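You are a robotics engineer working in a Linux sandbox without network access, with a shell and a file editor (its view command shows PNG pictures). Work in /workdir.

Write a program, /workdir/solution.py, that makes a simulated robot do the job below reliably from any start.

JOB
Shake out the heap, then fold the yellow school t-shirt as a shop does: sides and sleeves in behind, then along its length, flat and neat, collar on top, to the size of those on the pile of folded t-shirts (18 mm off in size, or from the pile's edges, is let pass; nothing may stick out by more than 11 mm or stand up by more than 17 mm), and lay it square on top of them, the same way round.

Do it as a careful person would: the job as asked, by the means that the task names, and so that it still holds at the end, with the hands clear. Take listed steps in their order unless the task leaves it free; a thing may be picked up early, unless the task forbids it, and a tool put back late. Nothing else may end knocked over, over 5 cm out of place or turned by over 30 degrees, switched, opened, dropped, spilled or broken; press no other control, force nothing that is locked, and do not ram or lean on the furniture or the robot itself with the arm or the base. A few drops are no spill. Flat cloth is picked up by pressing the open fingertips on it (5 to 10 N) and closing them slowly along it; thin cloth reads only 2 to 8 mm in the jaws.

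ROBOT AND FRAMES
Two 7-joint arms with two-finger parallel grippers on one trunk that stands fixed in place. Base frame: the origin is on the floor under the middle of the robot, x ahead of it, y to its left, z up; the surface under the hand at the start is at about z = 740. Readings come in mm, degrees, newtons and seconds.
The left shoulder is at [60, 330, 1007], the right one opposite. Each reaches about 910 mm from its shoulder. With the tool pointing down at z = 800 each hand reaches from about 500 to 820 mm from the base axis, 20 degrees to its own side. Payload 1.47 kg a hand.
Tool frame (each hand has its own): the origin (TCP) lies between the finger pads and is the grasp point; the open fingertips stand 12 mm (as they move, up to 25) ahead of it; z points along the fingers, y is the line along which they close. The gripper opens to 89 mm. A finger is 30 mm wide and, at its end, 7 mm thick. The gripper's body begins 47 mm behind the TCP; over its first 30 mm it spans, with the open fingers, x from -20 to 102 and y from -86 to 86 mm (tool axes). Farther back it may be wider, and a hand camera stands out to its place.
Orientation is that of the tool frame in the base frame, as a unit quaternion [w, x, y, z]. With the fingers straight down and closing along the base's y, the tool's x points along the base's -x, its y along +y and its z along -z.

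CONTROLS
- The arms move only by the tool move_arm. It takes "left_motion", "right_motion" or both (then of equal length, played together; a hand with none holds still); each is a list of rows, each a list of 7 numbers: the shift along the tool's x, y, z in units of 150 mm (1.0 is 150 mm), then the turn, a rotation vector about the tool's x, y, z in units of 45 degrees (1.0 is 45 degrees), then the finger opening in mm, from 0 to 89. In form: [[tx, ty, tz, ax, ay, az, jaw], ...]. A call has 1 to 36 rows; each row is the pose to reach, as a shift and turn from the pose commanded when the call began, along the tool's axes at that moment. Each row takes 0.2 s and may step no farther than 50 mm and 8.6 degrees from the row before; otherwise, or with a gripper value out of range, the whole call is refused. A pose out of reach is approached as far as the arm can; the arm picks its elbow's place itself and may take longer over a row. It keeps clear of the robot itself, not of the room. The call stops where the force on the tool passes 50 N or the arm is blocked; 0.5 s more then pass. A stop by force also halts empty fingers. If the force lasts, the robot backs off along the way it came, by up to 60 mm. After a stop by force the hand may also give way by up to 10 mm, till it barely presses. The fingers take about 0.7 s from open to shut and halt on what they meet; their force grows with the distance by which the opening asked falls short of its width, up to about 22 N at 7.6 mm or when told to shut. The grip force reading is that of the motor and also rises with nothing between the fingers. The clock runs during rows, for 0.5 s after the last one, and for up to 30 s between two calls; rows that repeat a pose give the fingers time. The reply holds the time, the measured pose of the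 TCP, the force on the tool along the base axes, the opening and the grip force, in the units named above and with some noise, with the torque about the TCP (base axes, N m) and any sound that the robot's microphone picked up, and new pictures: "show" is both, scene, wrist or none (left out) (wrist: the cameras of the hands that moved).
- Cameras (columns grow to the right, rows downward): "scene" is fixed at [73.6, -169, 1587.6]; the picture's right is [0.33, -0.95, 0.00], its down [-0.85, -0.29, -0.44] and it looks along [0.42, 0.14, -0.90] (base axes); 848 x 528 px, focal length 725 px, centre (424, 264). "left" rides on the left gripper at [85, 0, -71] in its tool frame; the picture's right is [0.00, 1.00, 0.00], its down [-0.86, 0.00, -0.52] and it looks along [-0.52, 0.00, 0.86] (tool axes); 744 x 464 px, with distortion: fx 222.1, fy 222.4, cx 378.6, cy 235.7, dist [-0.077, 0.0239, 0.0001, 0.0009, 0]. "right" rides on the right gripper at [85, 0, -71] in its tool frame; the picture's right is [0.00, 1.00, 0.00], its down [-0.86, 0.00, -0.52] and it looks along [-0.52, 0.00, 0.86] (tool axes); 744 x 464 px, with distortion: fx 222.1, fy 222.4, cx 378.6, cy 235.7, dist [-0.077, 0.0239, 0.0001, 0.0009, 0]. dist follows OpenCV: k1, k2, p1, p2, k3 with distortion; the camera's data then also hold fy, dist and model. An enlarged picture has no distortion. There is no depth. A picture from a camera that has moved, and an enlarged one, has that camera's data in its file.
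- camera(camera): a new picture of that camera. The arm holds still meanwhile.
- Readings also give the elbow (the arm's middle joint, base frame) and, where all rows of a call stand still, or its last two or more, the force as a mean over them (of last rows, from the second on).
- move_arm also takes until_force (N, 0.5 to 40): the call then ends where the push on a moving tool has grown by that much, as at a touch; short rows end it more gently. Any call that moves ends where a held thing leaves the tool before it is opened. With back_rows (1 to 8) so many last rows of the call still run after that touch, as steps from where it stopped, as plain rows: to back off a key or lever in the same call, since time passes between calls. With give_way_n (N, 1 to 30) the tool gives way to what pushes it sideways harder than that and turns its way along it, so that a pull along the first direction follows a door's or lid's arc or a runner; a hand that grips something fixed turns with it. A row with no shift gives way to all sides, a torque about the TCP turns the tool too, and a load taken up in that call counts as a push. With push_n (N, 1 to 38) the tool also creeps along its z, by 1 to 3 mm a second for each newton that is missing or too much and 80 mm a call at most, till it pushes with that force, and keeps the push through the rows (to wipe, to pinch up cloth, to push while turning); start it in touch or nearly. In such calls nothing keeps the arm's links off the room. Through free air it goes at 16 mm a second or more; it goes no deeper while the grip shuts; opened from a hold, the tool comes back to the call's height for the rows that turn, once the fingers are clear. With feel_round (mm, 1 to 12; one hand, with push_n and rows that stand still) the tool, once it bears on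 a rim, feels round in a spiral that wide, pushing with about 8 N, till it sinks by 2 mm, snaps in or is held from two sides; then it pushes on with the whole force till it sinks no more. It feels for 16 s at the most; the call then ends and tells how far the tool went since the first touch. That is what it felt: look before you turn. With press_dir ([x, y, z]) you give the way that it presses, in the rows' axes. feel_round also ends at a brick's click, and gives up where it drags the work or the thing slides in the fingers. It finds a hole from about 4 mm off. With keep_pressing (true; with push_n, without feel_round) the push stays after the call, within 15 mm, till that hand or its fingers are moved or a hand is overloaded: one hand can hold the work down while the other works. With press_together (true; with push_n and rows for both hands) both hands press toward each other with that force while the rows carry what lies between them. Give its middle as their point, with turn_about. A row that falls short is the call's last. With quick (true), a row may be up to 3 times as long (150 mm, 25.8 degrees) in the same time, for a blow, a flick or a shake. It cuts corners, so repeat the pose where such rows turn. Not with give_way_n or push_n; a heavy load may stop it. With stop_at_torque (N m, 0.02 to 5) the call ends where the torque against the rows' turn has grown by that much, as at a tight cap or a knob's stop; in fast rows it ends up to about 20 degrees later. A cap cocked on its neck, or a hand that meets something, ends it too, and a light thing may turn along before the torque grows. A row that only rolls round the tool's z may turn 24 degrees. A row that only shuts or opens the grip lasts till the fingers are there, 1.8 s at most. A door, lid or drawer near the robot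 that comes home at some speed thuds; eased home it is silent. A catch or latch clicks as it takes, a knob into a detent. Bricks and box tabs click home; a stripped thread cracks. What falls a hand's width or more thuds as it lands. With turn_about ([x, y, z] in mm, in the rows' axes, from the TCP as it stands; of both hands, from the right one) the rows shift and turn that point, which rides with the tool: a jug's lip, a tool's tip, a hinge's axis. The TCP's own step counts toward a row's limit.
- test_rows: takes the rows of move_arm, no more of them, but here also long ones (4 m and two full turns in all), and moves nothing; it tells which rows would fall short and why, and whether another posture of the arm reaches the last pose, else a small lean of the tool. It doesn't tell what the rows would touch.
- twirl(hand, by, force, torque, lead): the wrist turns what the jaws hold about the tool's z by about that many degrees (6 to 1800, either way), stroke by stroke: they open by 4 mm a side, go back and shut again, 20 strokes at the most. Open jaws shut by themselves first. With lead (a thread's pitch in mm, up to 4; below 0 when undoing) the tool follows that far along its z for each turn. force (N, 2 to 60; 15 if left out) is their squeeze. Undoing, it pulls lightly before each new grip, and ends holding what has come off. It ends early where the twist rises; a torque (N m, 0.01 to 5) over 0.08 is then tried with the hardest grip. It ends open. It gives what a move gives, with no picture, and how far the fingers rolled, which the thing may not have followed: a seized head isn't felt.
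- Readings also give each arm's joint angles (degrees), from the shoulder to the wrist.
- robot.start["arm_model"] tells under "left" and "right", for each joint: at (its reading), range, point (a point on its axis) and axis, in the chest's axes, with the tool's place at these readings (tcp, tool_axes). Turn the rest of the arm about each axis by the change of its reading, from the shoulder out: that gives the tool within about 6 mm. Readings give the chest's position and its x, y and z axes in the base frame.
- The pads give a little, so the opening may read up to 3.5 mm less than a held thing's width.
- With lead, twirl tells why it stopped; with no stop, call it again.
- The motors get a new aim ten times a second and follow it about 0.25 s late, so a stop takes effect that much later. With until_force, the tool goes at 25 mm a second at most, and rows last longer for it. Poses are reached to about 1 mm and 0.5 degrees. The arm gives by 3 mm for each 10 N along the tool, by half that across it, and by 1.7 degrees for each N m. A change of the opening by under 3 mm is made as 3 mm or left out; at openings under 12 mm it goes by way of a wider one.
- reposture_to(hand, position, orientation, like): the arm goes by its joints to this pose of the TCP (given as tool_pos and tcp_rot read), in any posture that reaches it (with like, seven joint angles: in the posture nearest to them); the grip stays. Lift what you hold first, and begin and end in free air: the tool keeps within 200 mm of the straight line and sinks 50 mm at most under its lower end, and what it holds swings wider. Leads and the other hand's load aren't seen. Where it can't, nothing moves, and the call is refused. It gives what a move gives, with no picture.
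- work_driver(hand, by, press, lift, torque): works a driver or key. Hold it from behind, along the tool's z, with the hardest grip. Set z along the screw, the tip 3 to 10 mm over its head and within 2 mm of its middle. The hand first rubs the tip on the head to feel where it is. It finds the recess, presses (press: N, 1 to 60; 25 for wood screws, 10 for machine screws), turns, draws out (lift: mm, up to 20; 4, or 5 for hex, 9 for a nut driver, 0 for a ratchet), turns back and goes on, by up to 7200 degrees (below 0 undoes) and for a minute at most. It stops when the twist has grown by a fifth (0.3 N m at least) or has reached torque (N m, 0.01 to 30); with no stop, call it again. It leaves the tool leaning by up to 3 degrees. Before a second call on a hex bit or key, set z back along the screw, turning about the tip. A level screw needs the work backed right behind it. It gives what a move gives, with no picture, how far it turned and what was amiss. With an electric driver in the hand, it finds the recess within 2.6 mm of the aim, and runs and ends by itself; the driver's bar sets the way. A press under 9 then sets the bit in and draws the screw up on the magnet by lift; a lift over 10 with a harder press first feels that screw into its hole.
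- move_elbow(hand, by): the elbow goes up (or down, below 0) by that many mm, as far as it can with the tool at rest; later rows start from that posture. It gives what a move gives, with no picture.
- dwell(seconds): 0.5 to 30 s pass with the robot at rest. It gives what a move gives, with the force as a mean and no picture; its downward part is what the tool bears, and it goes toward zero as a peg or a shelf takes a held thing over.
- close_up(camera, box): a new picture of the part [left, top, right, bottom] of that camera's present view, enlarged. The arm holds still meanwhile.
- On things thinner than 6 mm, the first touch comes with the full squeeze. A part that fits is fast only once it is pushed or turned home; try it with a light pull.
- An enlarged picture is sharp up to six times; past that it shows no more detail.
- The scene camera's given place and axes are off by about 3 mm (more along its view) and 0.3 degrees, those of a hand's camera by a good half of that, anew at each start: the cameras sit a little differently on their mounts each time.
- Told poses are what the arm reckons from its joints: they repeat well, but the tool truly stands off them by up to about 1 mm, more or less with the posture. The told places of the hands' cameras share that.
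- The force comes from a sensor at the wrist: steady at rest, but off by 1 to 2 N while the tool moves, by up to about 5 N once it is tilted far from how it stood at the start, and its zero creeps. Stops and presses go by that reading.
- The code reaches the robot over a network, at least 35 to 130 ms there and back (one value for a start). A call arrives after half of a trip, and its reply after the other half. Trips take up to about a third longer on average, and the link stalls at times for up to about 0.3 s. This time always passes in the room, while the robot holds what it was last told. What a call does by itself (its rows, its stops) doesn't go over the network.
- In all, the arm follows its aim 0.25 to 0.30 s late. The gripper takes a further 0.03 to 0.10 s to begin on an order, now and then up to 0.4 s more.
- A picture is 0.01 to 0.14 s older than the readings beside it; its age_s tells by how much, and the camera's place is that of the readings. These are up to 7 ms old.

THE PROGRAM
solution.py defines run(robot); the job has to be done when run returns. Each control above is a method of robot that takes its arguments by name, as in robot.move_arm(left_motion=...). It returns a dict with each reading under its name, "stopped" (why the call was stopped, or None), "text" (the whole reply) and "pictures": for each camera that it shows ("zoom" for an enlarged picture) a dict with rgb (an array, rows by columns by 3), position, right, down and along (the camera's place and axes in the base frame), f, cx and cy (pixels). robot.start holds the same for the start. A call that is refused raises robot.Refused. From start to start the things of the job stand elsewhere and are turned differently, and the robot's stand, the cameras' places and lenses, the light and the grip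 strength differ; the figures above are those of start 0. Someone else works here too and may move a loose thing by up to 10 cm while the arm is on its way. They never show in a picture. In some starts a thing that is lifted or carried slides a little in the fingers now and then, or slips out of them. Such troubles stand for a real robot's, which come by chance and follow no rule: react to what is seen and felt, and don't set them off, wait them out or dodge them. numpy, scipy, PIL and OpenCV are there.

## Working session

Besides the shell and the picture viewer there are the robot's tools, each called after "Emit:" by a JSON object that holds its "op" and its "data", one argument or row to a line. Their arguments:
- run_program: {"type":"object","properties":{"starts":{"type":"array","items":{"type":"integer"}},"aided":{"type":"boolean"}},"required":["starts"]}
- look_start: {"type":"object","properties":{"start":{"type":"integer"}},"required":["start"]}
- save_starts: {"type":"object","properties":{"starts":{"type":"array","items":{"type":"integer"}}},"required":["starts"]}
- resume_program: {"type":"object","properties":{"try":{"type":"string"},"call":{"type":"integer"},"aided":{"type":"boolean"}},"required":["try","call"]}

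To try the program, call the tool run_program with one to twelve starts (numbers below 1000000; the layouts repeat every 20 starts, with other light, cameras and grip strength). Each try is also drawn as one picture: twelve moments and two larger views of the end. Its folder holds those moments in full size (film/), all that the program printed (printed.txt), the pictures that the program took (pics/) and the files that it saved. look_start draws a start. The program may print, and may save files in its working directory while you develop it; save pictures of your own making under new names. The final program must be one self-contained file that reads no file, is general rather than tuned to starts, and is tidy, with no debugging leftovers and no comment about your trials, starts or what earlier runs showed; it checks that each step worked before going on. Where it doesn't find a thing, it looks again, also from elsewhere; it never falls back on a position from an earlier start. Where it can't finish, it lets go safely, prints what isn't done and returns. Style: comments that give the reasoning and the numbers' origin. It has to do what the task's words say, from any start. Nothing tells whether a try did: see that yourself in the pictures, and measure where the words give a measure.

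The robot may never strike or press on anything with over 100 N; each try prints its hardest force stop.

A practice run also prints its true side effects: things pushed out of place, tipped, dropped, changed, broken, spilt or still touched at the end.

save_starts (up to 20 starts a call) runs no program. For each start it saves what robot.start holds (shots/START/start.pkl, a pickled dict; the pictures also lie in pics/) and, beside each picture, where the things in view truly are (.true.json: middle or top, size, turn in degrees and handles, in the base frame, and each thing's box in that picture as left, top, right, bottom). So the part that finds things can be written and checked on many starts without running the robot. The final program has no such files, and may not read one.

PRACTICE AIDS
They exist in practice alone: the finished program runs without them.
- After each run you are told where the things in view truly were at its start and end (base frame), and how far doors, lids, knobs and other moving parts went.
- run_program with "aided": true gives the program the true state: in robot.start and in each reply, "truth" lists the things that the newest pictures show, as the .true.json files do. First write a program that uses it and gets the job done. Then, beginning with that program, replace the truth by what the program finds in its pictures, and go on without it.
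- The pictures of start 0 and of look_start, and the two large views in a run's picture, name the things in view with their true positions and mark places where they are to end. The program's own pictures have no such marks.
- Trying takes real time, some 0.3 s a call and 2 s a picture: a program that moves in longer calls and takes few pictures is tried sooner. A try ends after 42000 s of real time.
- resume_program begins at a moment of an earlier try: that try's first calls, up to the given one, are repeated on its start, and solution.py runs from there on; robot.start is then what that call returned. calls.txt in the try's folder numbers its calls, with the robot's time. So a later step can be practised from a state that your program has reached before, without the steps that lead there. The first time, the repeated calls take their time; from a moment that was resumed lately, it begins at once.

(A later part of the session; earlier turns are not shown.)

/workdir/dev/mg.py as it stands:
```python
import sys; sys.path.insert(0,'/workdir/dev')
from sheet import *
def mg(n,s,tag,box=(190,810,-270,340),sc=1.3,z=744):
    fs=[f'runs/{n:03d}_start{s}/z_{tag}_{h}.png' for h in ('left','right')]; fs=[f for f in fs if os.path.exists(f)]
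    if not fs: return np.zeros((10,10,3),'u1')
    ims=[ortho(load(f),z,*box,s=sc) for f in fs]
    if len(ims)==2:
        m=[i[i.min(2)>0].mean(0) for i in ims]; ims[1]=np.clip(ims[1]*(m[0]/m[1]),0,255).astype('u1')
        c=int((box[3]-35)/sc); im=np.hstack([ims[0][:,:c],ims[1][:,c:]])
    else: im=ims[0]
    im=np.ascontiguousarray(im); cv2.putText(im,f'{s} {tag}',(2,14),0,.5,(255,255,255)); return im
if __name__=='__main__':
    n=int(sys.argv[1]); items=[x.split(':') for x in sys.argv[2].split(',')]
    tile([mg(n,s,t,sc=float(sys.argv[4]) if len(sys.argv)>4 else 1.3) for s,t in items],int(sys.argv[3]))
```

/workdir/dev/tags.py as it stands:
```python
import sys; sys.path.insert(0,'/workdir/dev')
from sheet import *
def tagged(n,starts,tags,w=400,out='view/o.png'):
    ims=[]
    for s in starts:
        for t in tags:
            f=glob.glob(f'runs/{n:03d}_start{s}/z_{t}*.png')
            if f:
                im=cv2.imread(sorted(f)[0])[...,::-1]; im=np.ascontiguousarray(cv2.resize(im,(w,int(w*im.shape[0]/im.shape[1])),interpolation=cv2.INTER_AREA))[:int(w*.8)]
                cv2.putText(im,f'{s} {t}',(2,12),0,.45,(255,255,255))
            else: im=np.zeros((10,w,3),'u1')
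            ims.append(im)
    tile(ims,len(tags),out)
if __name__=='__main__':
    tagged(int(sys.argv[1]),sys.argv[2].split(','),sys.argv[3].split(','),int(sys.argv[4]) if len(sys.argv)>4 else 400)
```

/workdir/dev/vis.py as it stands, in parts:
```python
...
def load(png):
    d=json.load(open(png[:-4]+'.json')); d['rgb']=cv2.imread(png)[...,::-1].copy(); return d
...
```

View /workdir/view/a.png

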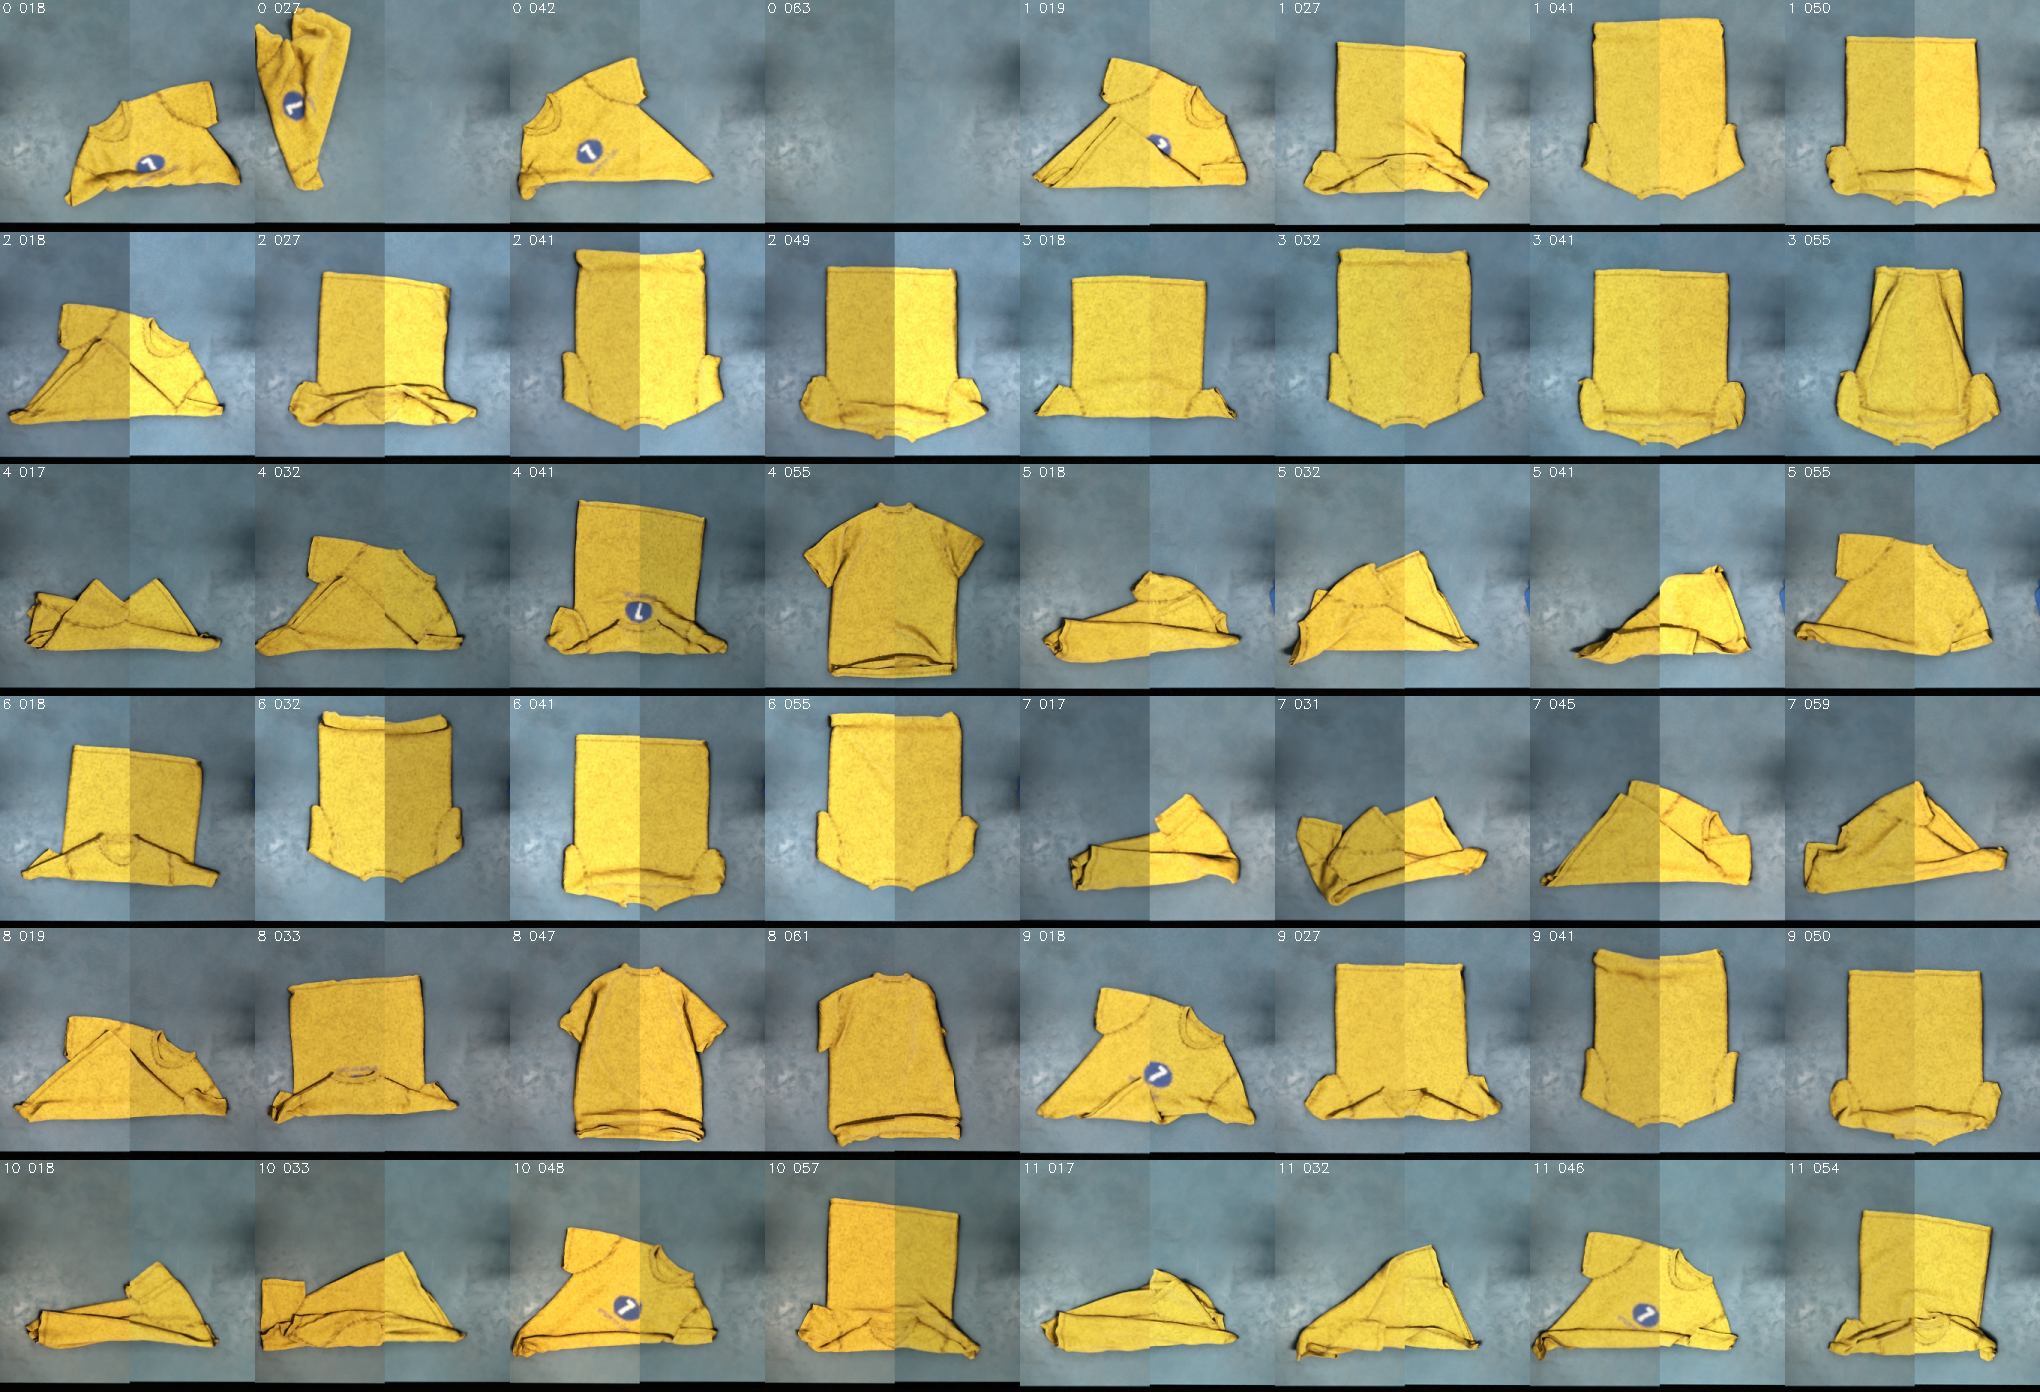

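View /workdir/view/b.png

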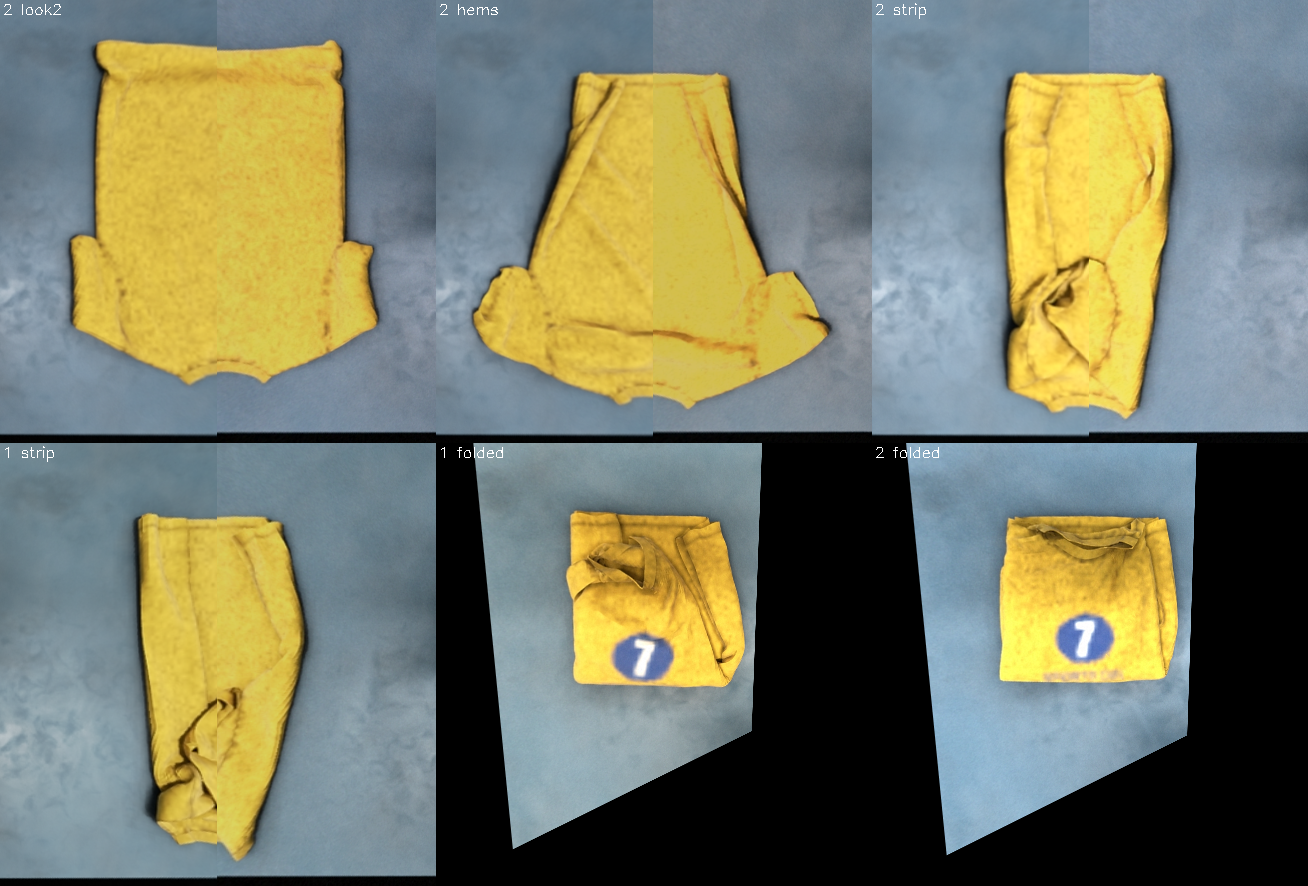

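```bash
cd /workdir; ls runs/009_start*/z_strip_left.png runs/009_start*/z_placed0*.png; python dev/mg.py 9 3:look1,3:look2,3:hems,3:strip,3:folded,3:placed0,4:look3,4:hems,4:strip,4:folded,9:look2,6:look3 6 1.9; cp view/o.png view/a.png; python dev/tags.py 9 2,3 hemleft_pinch0,hemleft_over,sleeveleft_pinch0,sleeveleft_over,sleeveright_over,length_over 330; cp view/o.png view/b.png
```

```text
runs/009_start1/z_placed0_right.png
runs/009_start1/z_strip_left.png
runs/009_start2/z_placed0_right.png
runs/009_start2/z_strip_left.png
runs/009_start3/z_placed0_right.png
runs/009_start3/z_strip_left.png
runs/009_start4/z_placed0_right.png
runs/009_start4/z_strip_left.png
runs/009_start6/z_placed0_right.png
runs/009_start6/z_strip_left.png
runs/009_start9/z_placed0_right.png
runs/009_start9/z_strip_left.png
```

View /workdir/view/a.png

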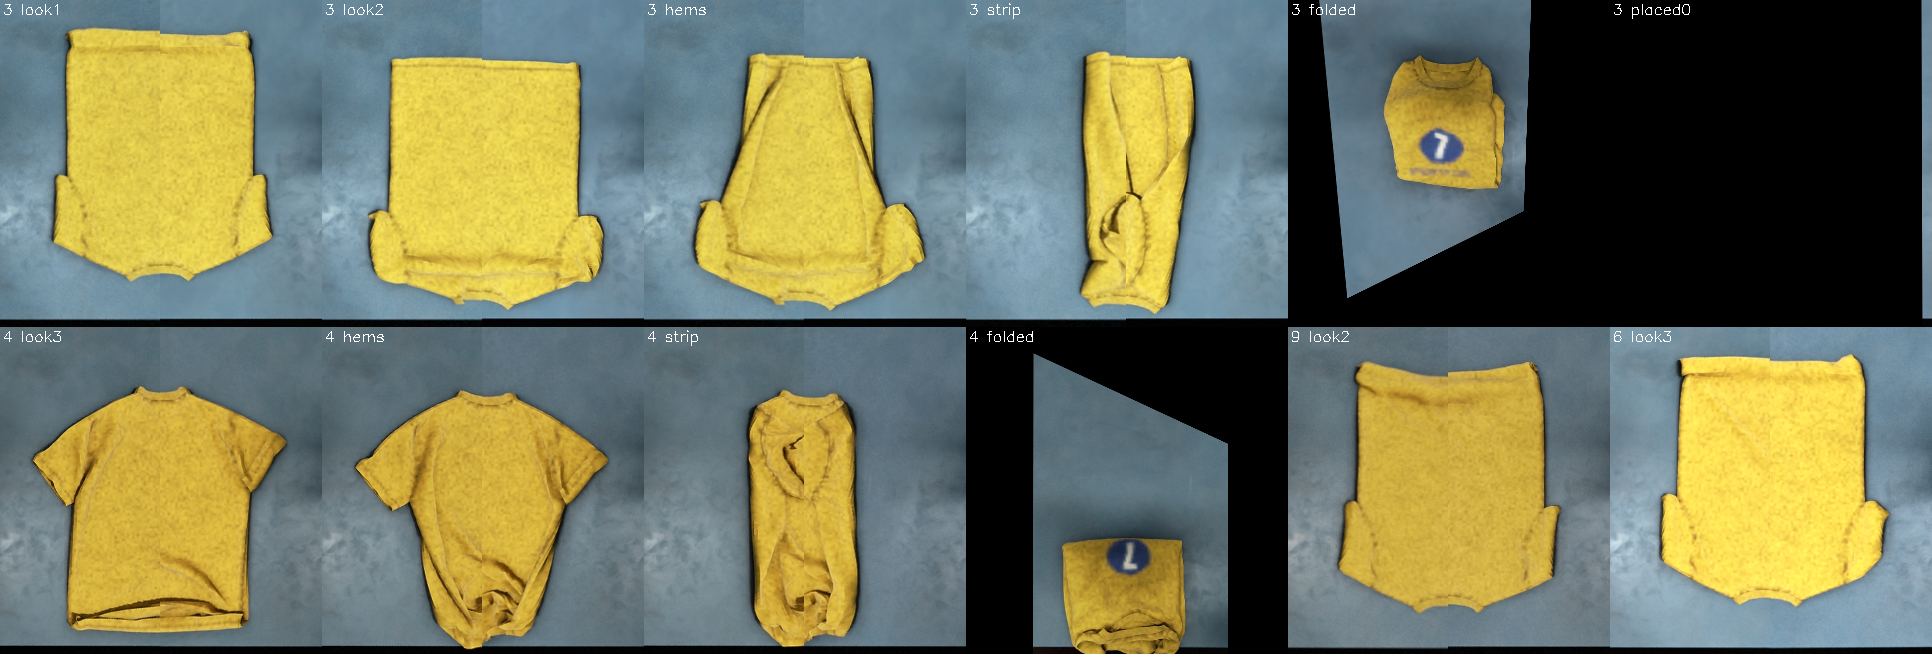

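View /workdir/view/b.png

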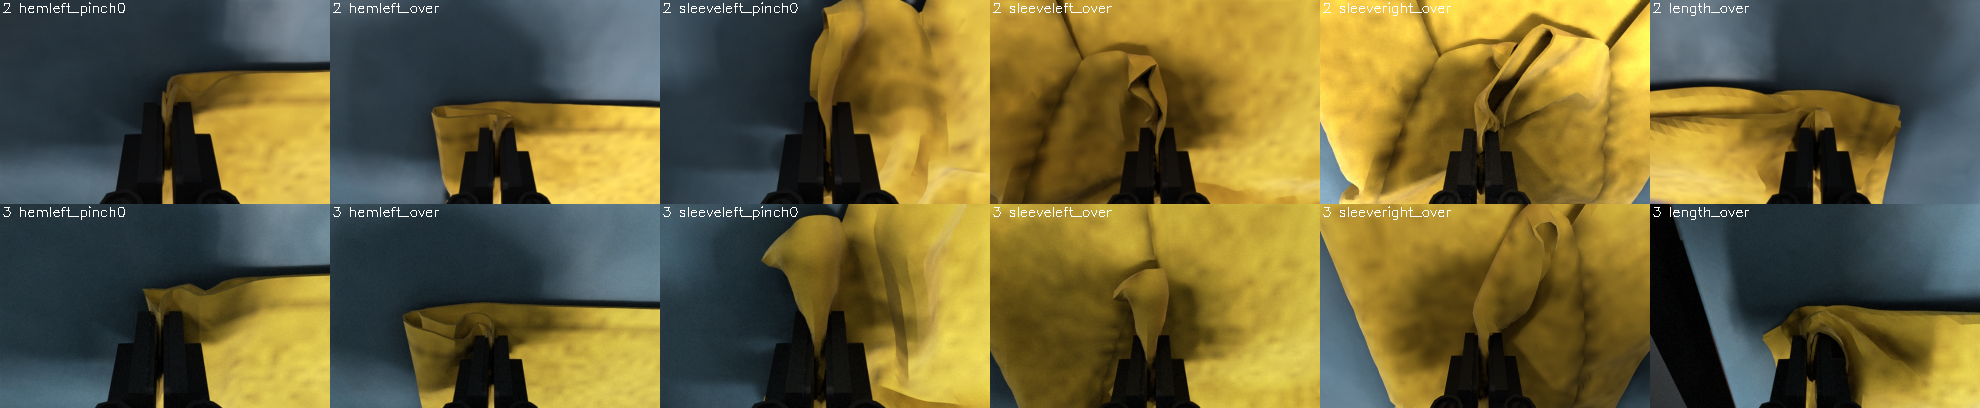

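```bash
cd /workdir; python dev/tags.py 9 2,4,1 folded_,tow_pinch0,tow0,tow1,tow2,placed0 330; cp view/o.png view/a.png; grep -h -E 'TOW|tow yaw|RESULT' runs/009_start{1,2,3,4,6,9}/log.txt; cat runs/009_start2/z_folded_right.json; python - <<'E'
import json,glob
print(open(glob.glob('/workdir/shots/2/pics/000_scene.true.json')[0]).read()[:2500])
E
```

```text
TOW (10, 460, 620, 34, 525, 0, 0, 556)
tow yaw -221.1 15.1 room 102.4
RESULT off [9.6, 4.2] turn -1.1 size 225.0 226.6
RESULT off [8.8, 4.1] turn -1.1 size 225.2 225.7
TOW (10, 620, 620, 39, 514, 0, 0, 611)
tow yaw -225.7 -4.3 room 97.6
RESULT off [5.8, -1.3] turn 0.3 size 227.0 228.7
RESULT off [5.1, -1.0] turn 0.1 size 226.2 229.1
TOW (10, 620, 620, 51, 561, 0, 0, 663)
tow yaw -223.6 1.6 room 97.2
RESULT off [25.6, -12.5] turn -7.7 size 222.1 211.7
RESULT off [24.4, -12.8] turn -8.2 size 221.7 212.2
TOW (180, 620, 800, 53, 644, 0, 16, 964)
tow yaw -42.4 -167.6 room 92.8
RESULT off [26.1, 14.4] turn 3.4 size 217.6 219.0
RESULT off [24.9, 13.5] turn 3.9 size 217.2 213.1
TOW (10, 460, 100, 32, 523, 0, 0, 512)
tow yaw -219.6 22.6 room 106.0
RESULT off [37.7, 61.1] turn -30.2 size 198.1 163.1
RESULT off [23.5, 44.4] turn -30.4 size 189.2 197.5
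TOW (10, 620, 620, 59, 539, 2, 0, 754)
tow yaw -220.9 -27.1 room 102.9
RESULT off [16.9, -14.2] turn -12.4 size 232.9 249.4
RESULT off [14.7, -13.9] turn -0.1 size 233.0 255.7
{"position": [576.8, -27.1, 1142.8], "right": [-0.9905, 0.0048, -0.1374], "down": [-0.0792, 0.7971, 0.5986], "along": [0.1123, 0.6037, -0.7893], "f": 409.9, "cx": 370.4, "cy": 463.1, "age_s": 0.035}{"time_s": 0.0, "things": [{"name": "yellow school t-shirt", "centre": [400.0, -58.0, 777.0], "corners": [[380.0, 41.0, 754.0], [303.0, -59.0, 806.0], [421.0, -182.0, 750.0], [507.0, -56.0, 743.0]], "top_z": 859.0, "own_corners": [[388.0, 10.0, 742.0], [418.0, -35.0, 742.0], [410.0, -168.0, 741.0], [337.0, -44.0, 745.0]], "lies_open": 0.16, "neck": [393.0, -92.0, 798.0], "box": [261, 319, 439, 483]}, {"name": "folded blue t-shirt", "centre": [401.0, -440.0, 771.0], "size": [215.0, 244.0, 21.0], "yaw": -95.0, "tilt": 0, "foot_top_z": [761.0, 781.0], "box": [0, 150, 216, 350]}, {"name": "folded green t-shirt", "centre": [406.0, -446.0, 750.0], "size": [215.0, 244.0, 21.0], "yaw": -98.0, "tilt": 0, "foot_top_z": [740.0, 761.0], "box": [11, 219, 215, 354]}]}
```

View /workdir/view/a.png

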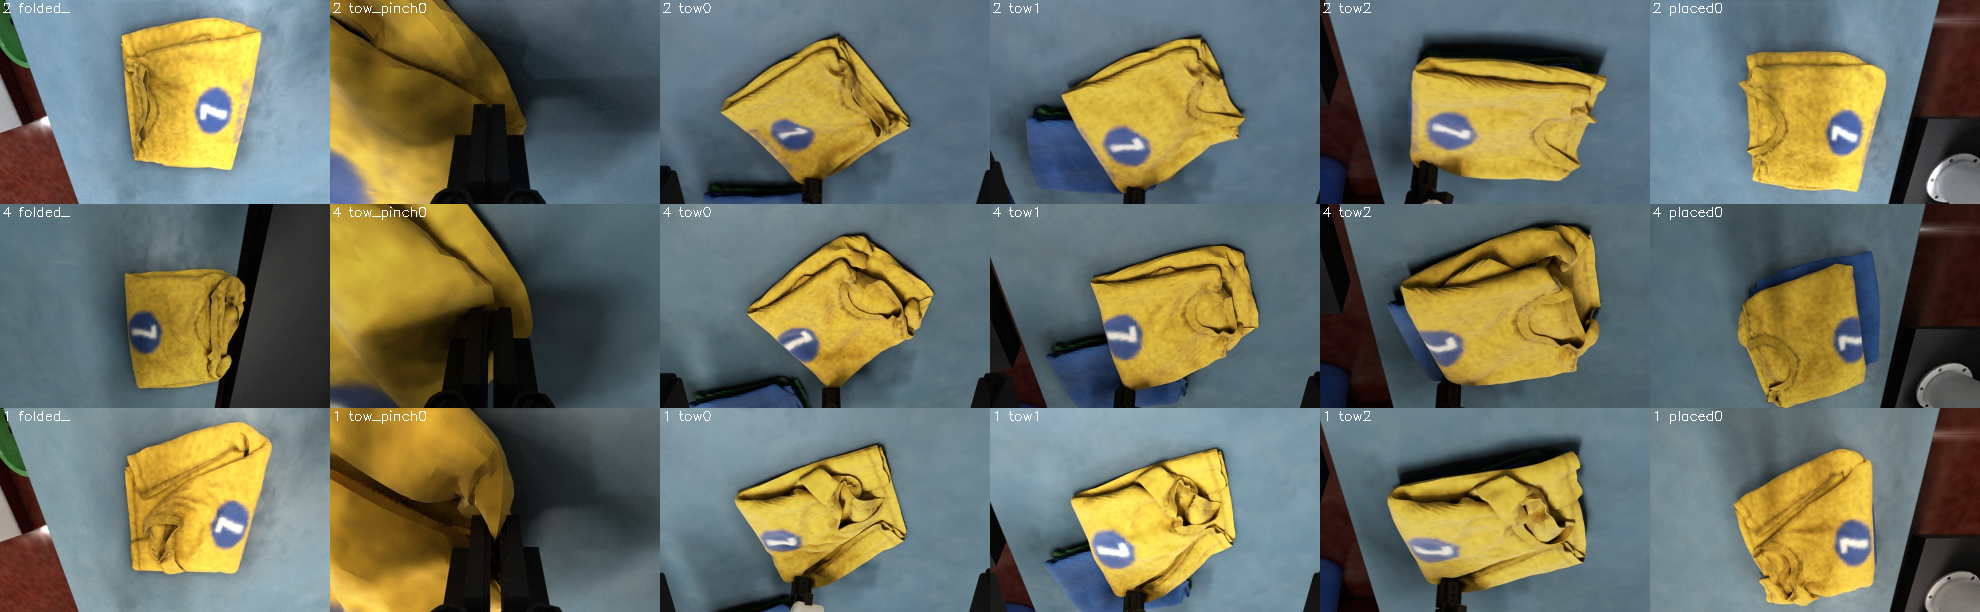

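```bash
cd /workdir
cat runs/00[5-9]_start*/log.txt | grep -E '^  #' | sed -E 's/.*gap -?[0-9]+ ?//' | sed -E 's/[0-9]+/N/g' | cut -c1-170 | sort | uniq -c | sort -rn | head -12; python - <<'E'
import json,glob
for s in range(20):
    T=sum((json.load(open(x))['things'] for x in glob.glob(f'/workdir/shots/{s}/**/*.true.json',recursive=True)),[])
    g=[t for t in T if 'green' in t['name']]; b=[t for t in T if 'blue' in t['name']]; y=[t for t in T if 'yellow' in t['name']]
    print(s,g and g[0]['foot_top_z'],b and (b[0]['centre'],b[0]['yaw']+90,b[0]['size']),y[0]['centre'],{t['name'] for t in T}-{'yellow school t-shirt','folded blue t-shirt','folded green t-shirt'})
E
cat dev/vis.py
```

```text
    906 
     47 stopped in row N (right hand): the force on the tool changed by as much as was asked; the commanded pose now lies on the row's line, as far along as the tool got
     43 stopped in row N (left hand): the force on the tool changed by as much as was asked; the commanded pose now lies on the row's line, as far along as the tool got
      5  right hand out of reach, approached as far as the arm can: row N (row N: joint N at its end (N is at the shoulder); short by N.N mm and N.N degrees)
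      2 stopped in row N (left hand): the force on the tool passed its limit at N N (the readings are from after the stop); the commanded pose is now the measured one
0 [740.0, 761.0] ([505.0, -482.0, 771.0], 33.0, [215.0, 244.0, 21.0]) [419.0, -60.0, 775.0] set()
1 [740.0, 761.0] ([400.0, -466.0, 771.0], 19.0, [215.0, 244.0, 21.0]) [420.0, -82.0, 777.0] set()
2 [740.0, 761.0] ([401.0, -440.0, 771.0], -5.0, [215.0, 244.0, 21.0]) [400.0, -58.0, 777.0] set()
3 [] ([472.0, -432.0, 771.0], 3.0, [215.0, 244.0, 21.0]) [401.0, -80.0, 775.0] set()
4 [740.0, 761.0] ([375.0, -449.0, 771.0], 15.0, [215.0, 244.0, 21.0]) [401.0, -80.0, 775.0] set()
5 [740.0, 761.0] ([394.0, -408.0, 771.0], 12.0, [215.0, 244.0, 21.0]) [420.0, -82.0, 777.0] set()
6 [740.0, 761.0] ([515.0, -426.0, 771.0], 28.0, [215.0, 244.0, 21.0]) [419.0, -60.0, 775.0] set()
7 [740.0, 761.0] ([515.0, -463.0, 771.0], 8.0, [215.0, 244.0, 21.0]) [420.0, -82.0, 777.0] set()
8 [740.0, 761.0] ([455.0, -431.0, 771.0], 21.0, [215.0, 244.0, 21.0]) [400.0, -58.0, 777.0] set()
9 [740.0, 761.0] ([431.0, -466.0, 771.0], -23.0, [215.0, 244.0, 21.0]) [420.0, -82.0, 777.0] set()
10 [740.0, 761.0] ([409.0, -531.0, 771.0], -11.0, [215.0, 244.0, 21.0]) [420.0, -82.0, 777.0] set()
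11 [740.0, 761.0] ([419.0, -447.0, 771.0], 7.0, [215.0, 244.0, 21.0]) [420.0, -82.0, 777.0] set()
12 [740.0, 761.0] ([412.0, -448.0, 771.0], 13.0, [215.0, 244.0, 21.0]) [420.0, -82.0, 777.0] set()
13 [740.0, 761.0] ([423.0, -424.0, 771.0], 32.0, [215.0, 244.0, 21.0]) [401.0, -80.0, 775.0] set()
14 [740.0, 761.0] ([501.0, -429.0, 771.0], 22.0, [215.0, 244.0, 21.0]) [401.0, -80.0, 775.0] set()
15 [740.0, 761.0] ([422.0, -434.0, 771.0], -4.0, [215.0, 244.0, 21.0]) [401.0, -80.0, 775.0] set()
16 [740.0, 761.0] ([451.0, -461.0, 771.0], -26.0, [215.0, 244.0, 21.0]) [420.0, -82.0, 777.0] set()
17 [740.0, 761.0] ([485.0, -431.0, 771.0], 7.0, [215.0, 244.0, 21.0]) [419.0, -60.0, 775.0] set()
18 [740.0, 761.0] ([370.0, -532.0, 771.0], 0.0, [215.0, 244.0, 21.0]) [401.0, -80.0, 775.0] set()
19 [740.0, 761.0] ([423.0, -438.0, 771.0], -17.0, [215.0, 244.0, 21.0]) [420.0, -82.0, 777.0] set()
import numpy as np, cv2, pickle, json
def project(pic, P):
    P=np.asarray(P,float); d=P-np.asarray(pic['position'])
    z=d@np.asarray(pic['along']); zz=np.where(z>1,z,1)
    x=d@np.asarray(pic['right'])/zz; y=d@np.asarray(pic['down'])/zz
    ok=z>1
    if pic.get('dist') is not None:
        k1,k2,p1,p2,k3=pic['dist']; r2=x*x+y*y
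        ok&=r2<6
        g=1+k1*r2+k2*r2**2+k3*r2**3
        x,y=x*g+2*p1*x*y+p2*(r2+2*x*x), y*g+p1*(r2+2*y*y)+2*p2*x*y
    u=pic['cx']+pic['f']*x; v=pic['cy']+pic.get('fy',pic['f'])*y
    return np.where(ok,u,-1e4),np.where(ok,v,-1e4)
def ortho(pic,z=740,x0=100,x1=1100,y0=-950,y1=600,s=2):
    xs=np.arange(x1,x0,-s); ys=np.arange(y1,y0,-s)
    X,Y=np.meshgrid(xs,ys,indexing='ij')
    u,v=project(pic,np.stack([X,Y,np.full(X.shape,z)],-1))
    return cv2.remap(pic['rgb'],u.astype('f4'),v.astype('f4'),cv2.INTER_LINEAR)
def grid(im,x1=1100,y1=600,s=2,step=100):
    im=im.copy()
    for x in range(int(x1//step*step),int(x1-im.shape[0]*s),-step):
        r=int((x1-x)/s); im[r,::4]=255; cv2.putText(im,str(x),(0,r),0,.35,(255,255,255))
    for y in range(int(y1//step*step),int(y1-im.shape[1]*s),-step):
        c=int((y1-y)/s); im[::4,c]=255; cv2.putText(im,str(y),(c,10),0,.35,(255,255,255))
    return im
def load(png):
    d=json.load(open(png[:-4]+'.json')); d['rgb']=cv2.imread(png)[...,::-1].copy(); return d
def save(p,im): cv2.imwrite(p,np.ascontiguousarray(im[...,::-1]))
```

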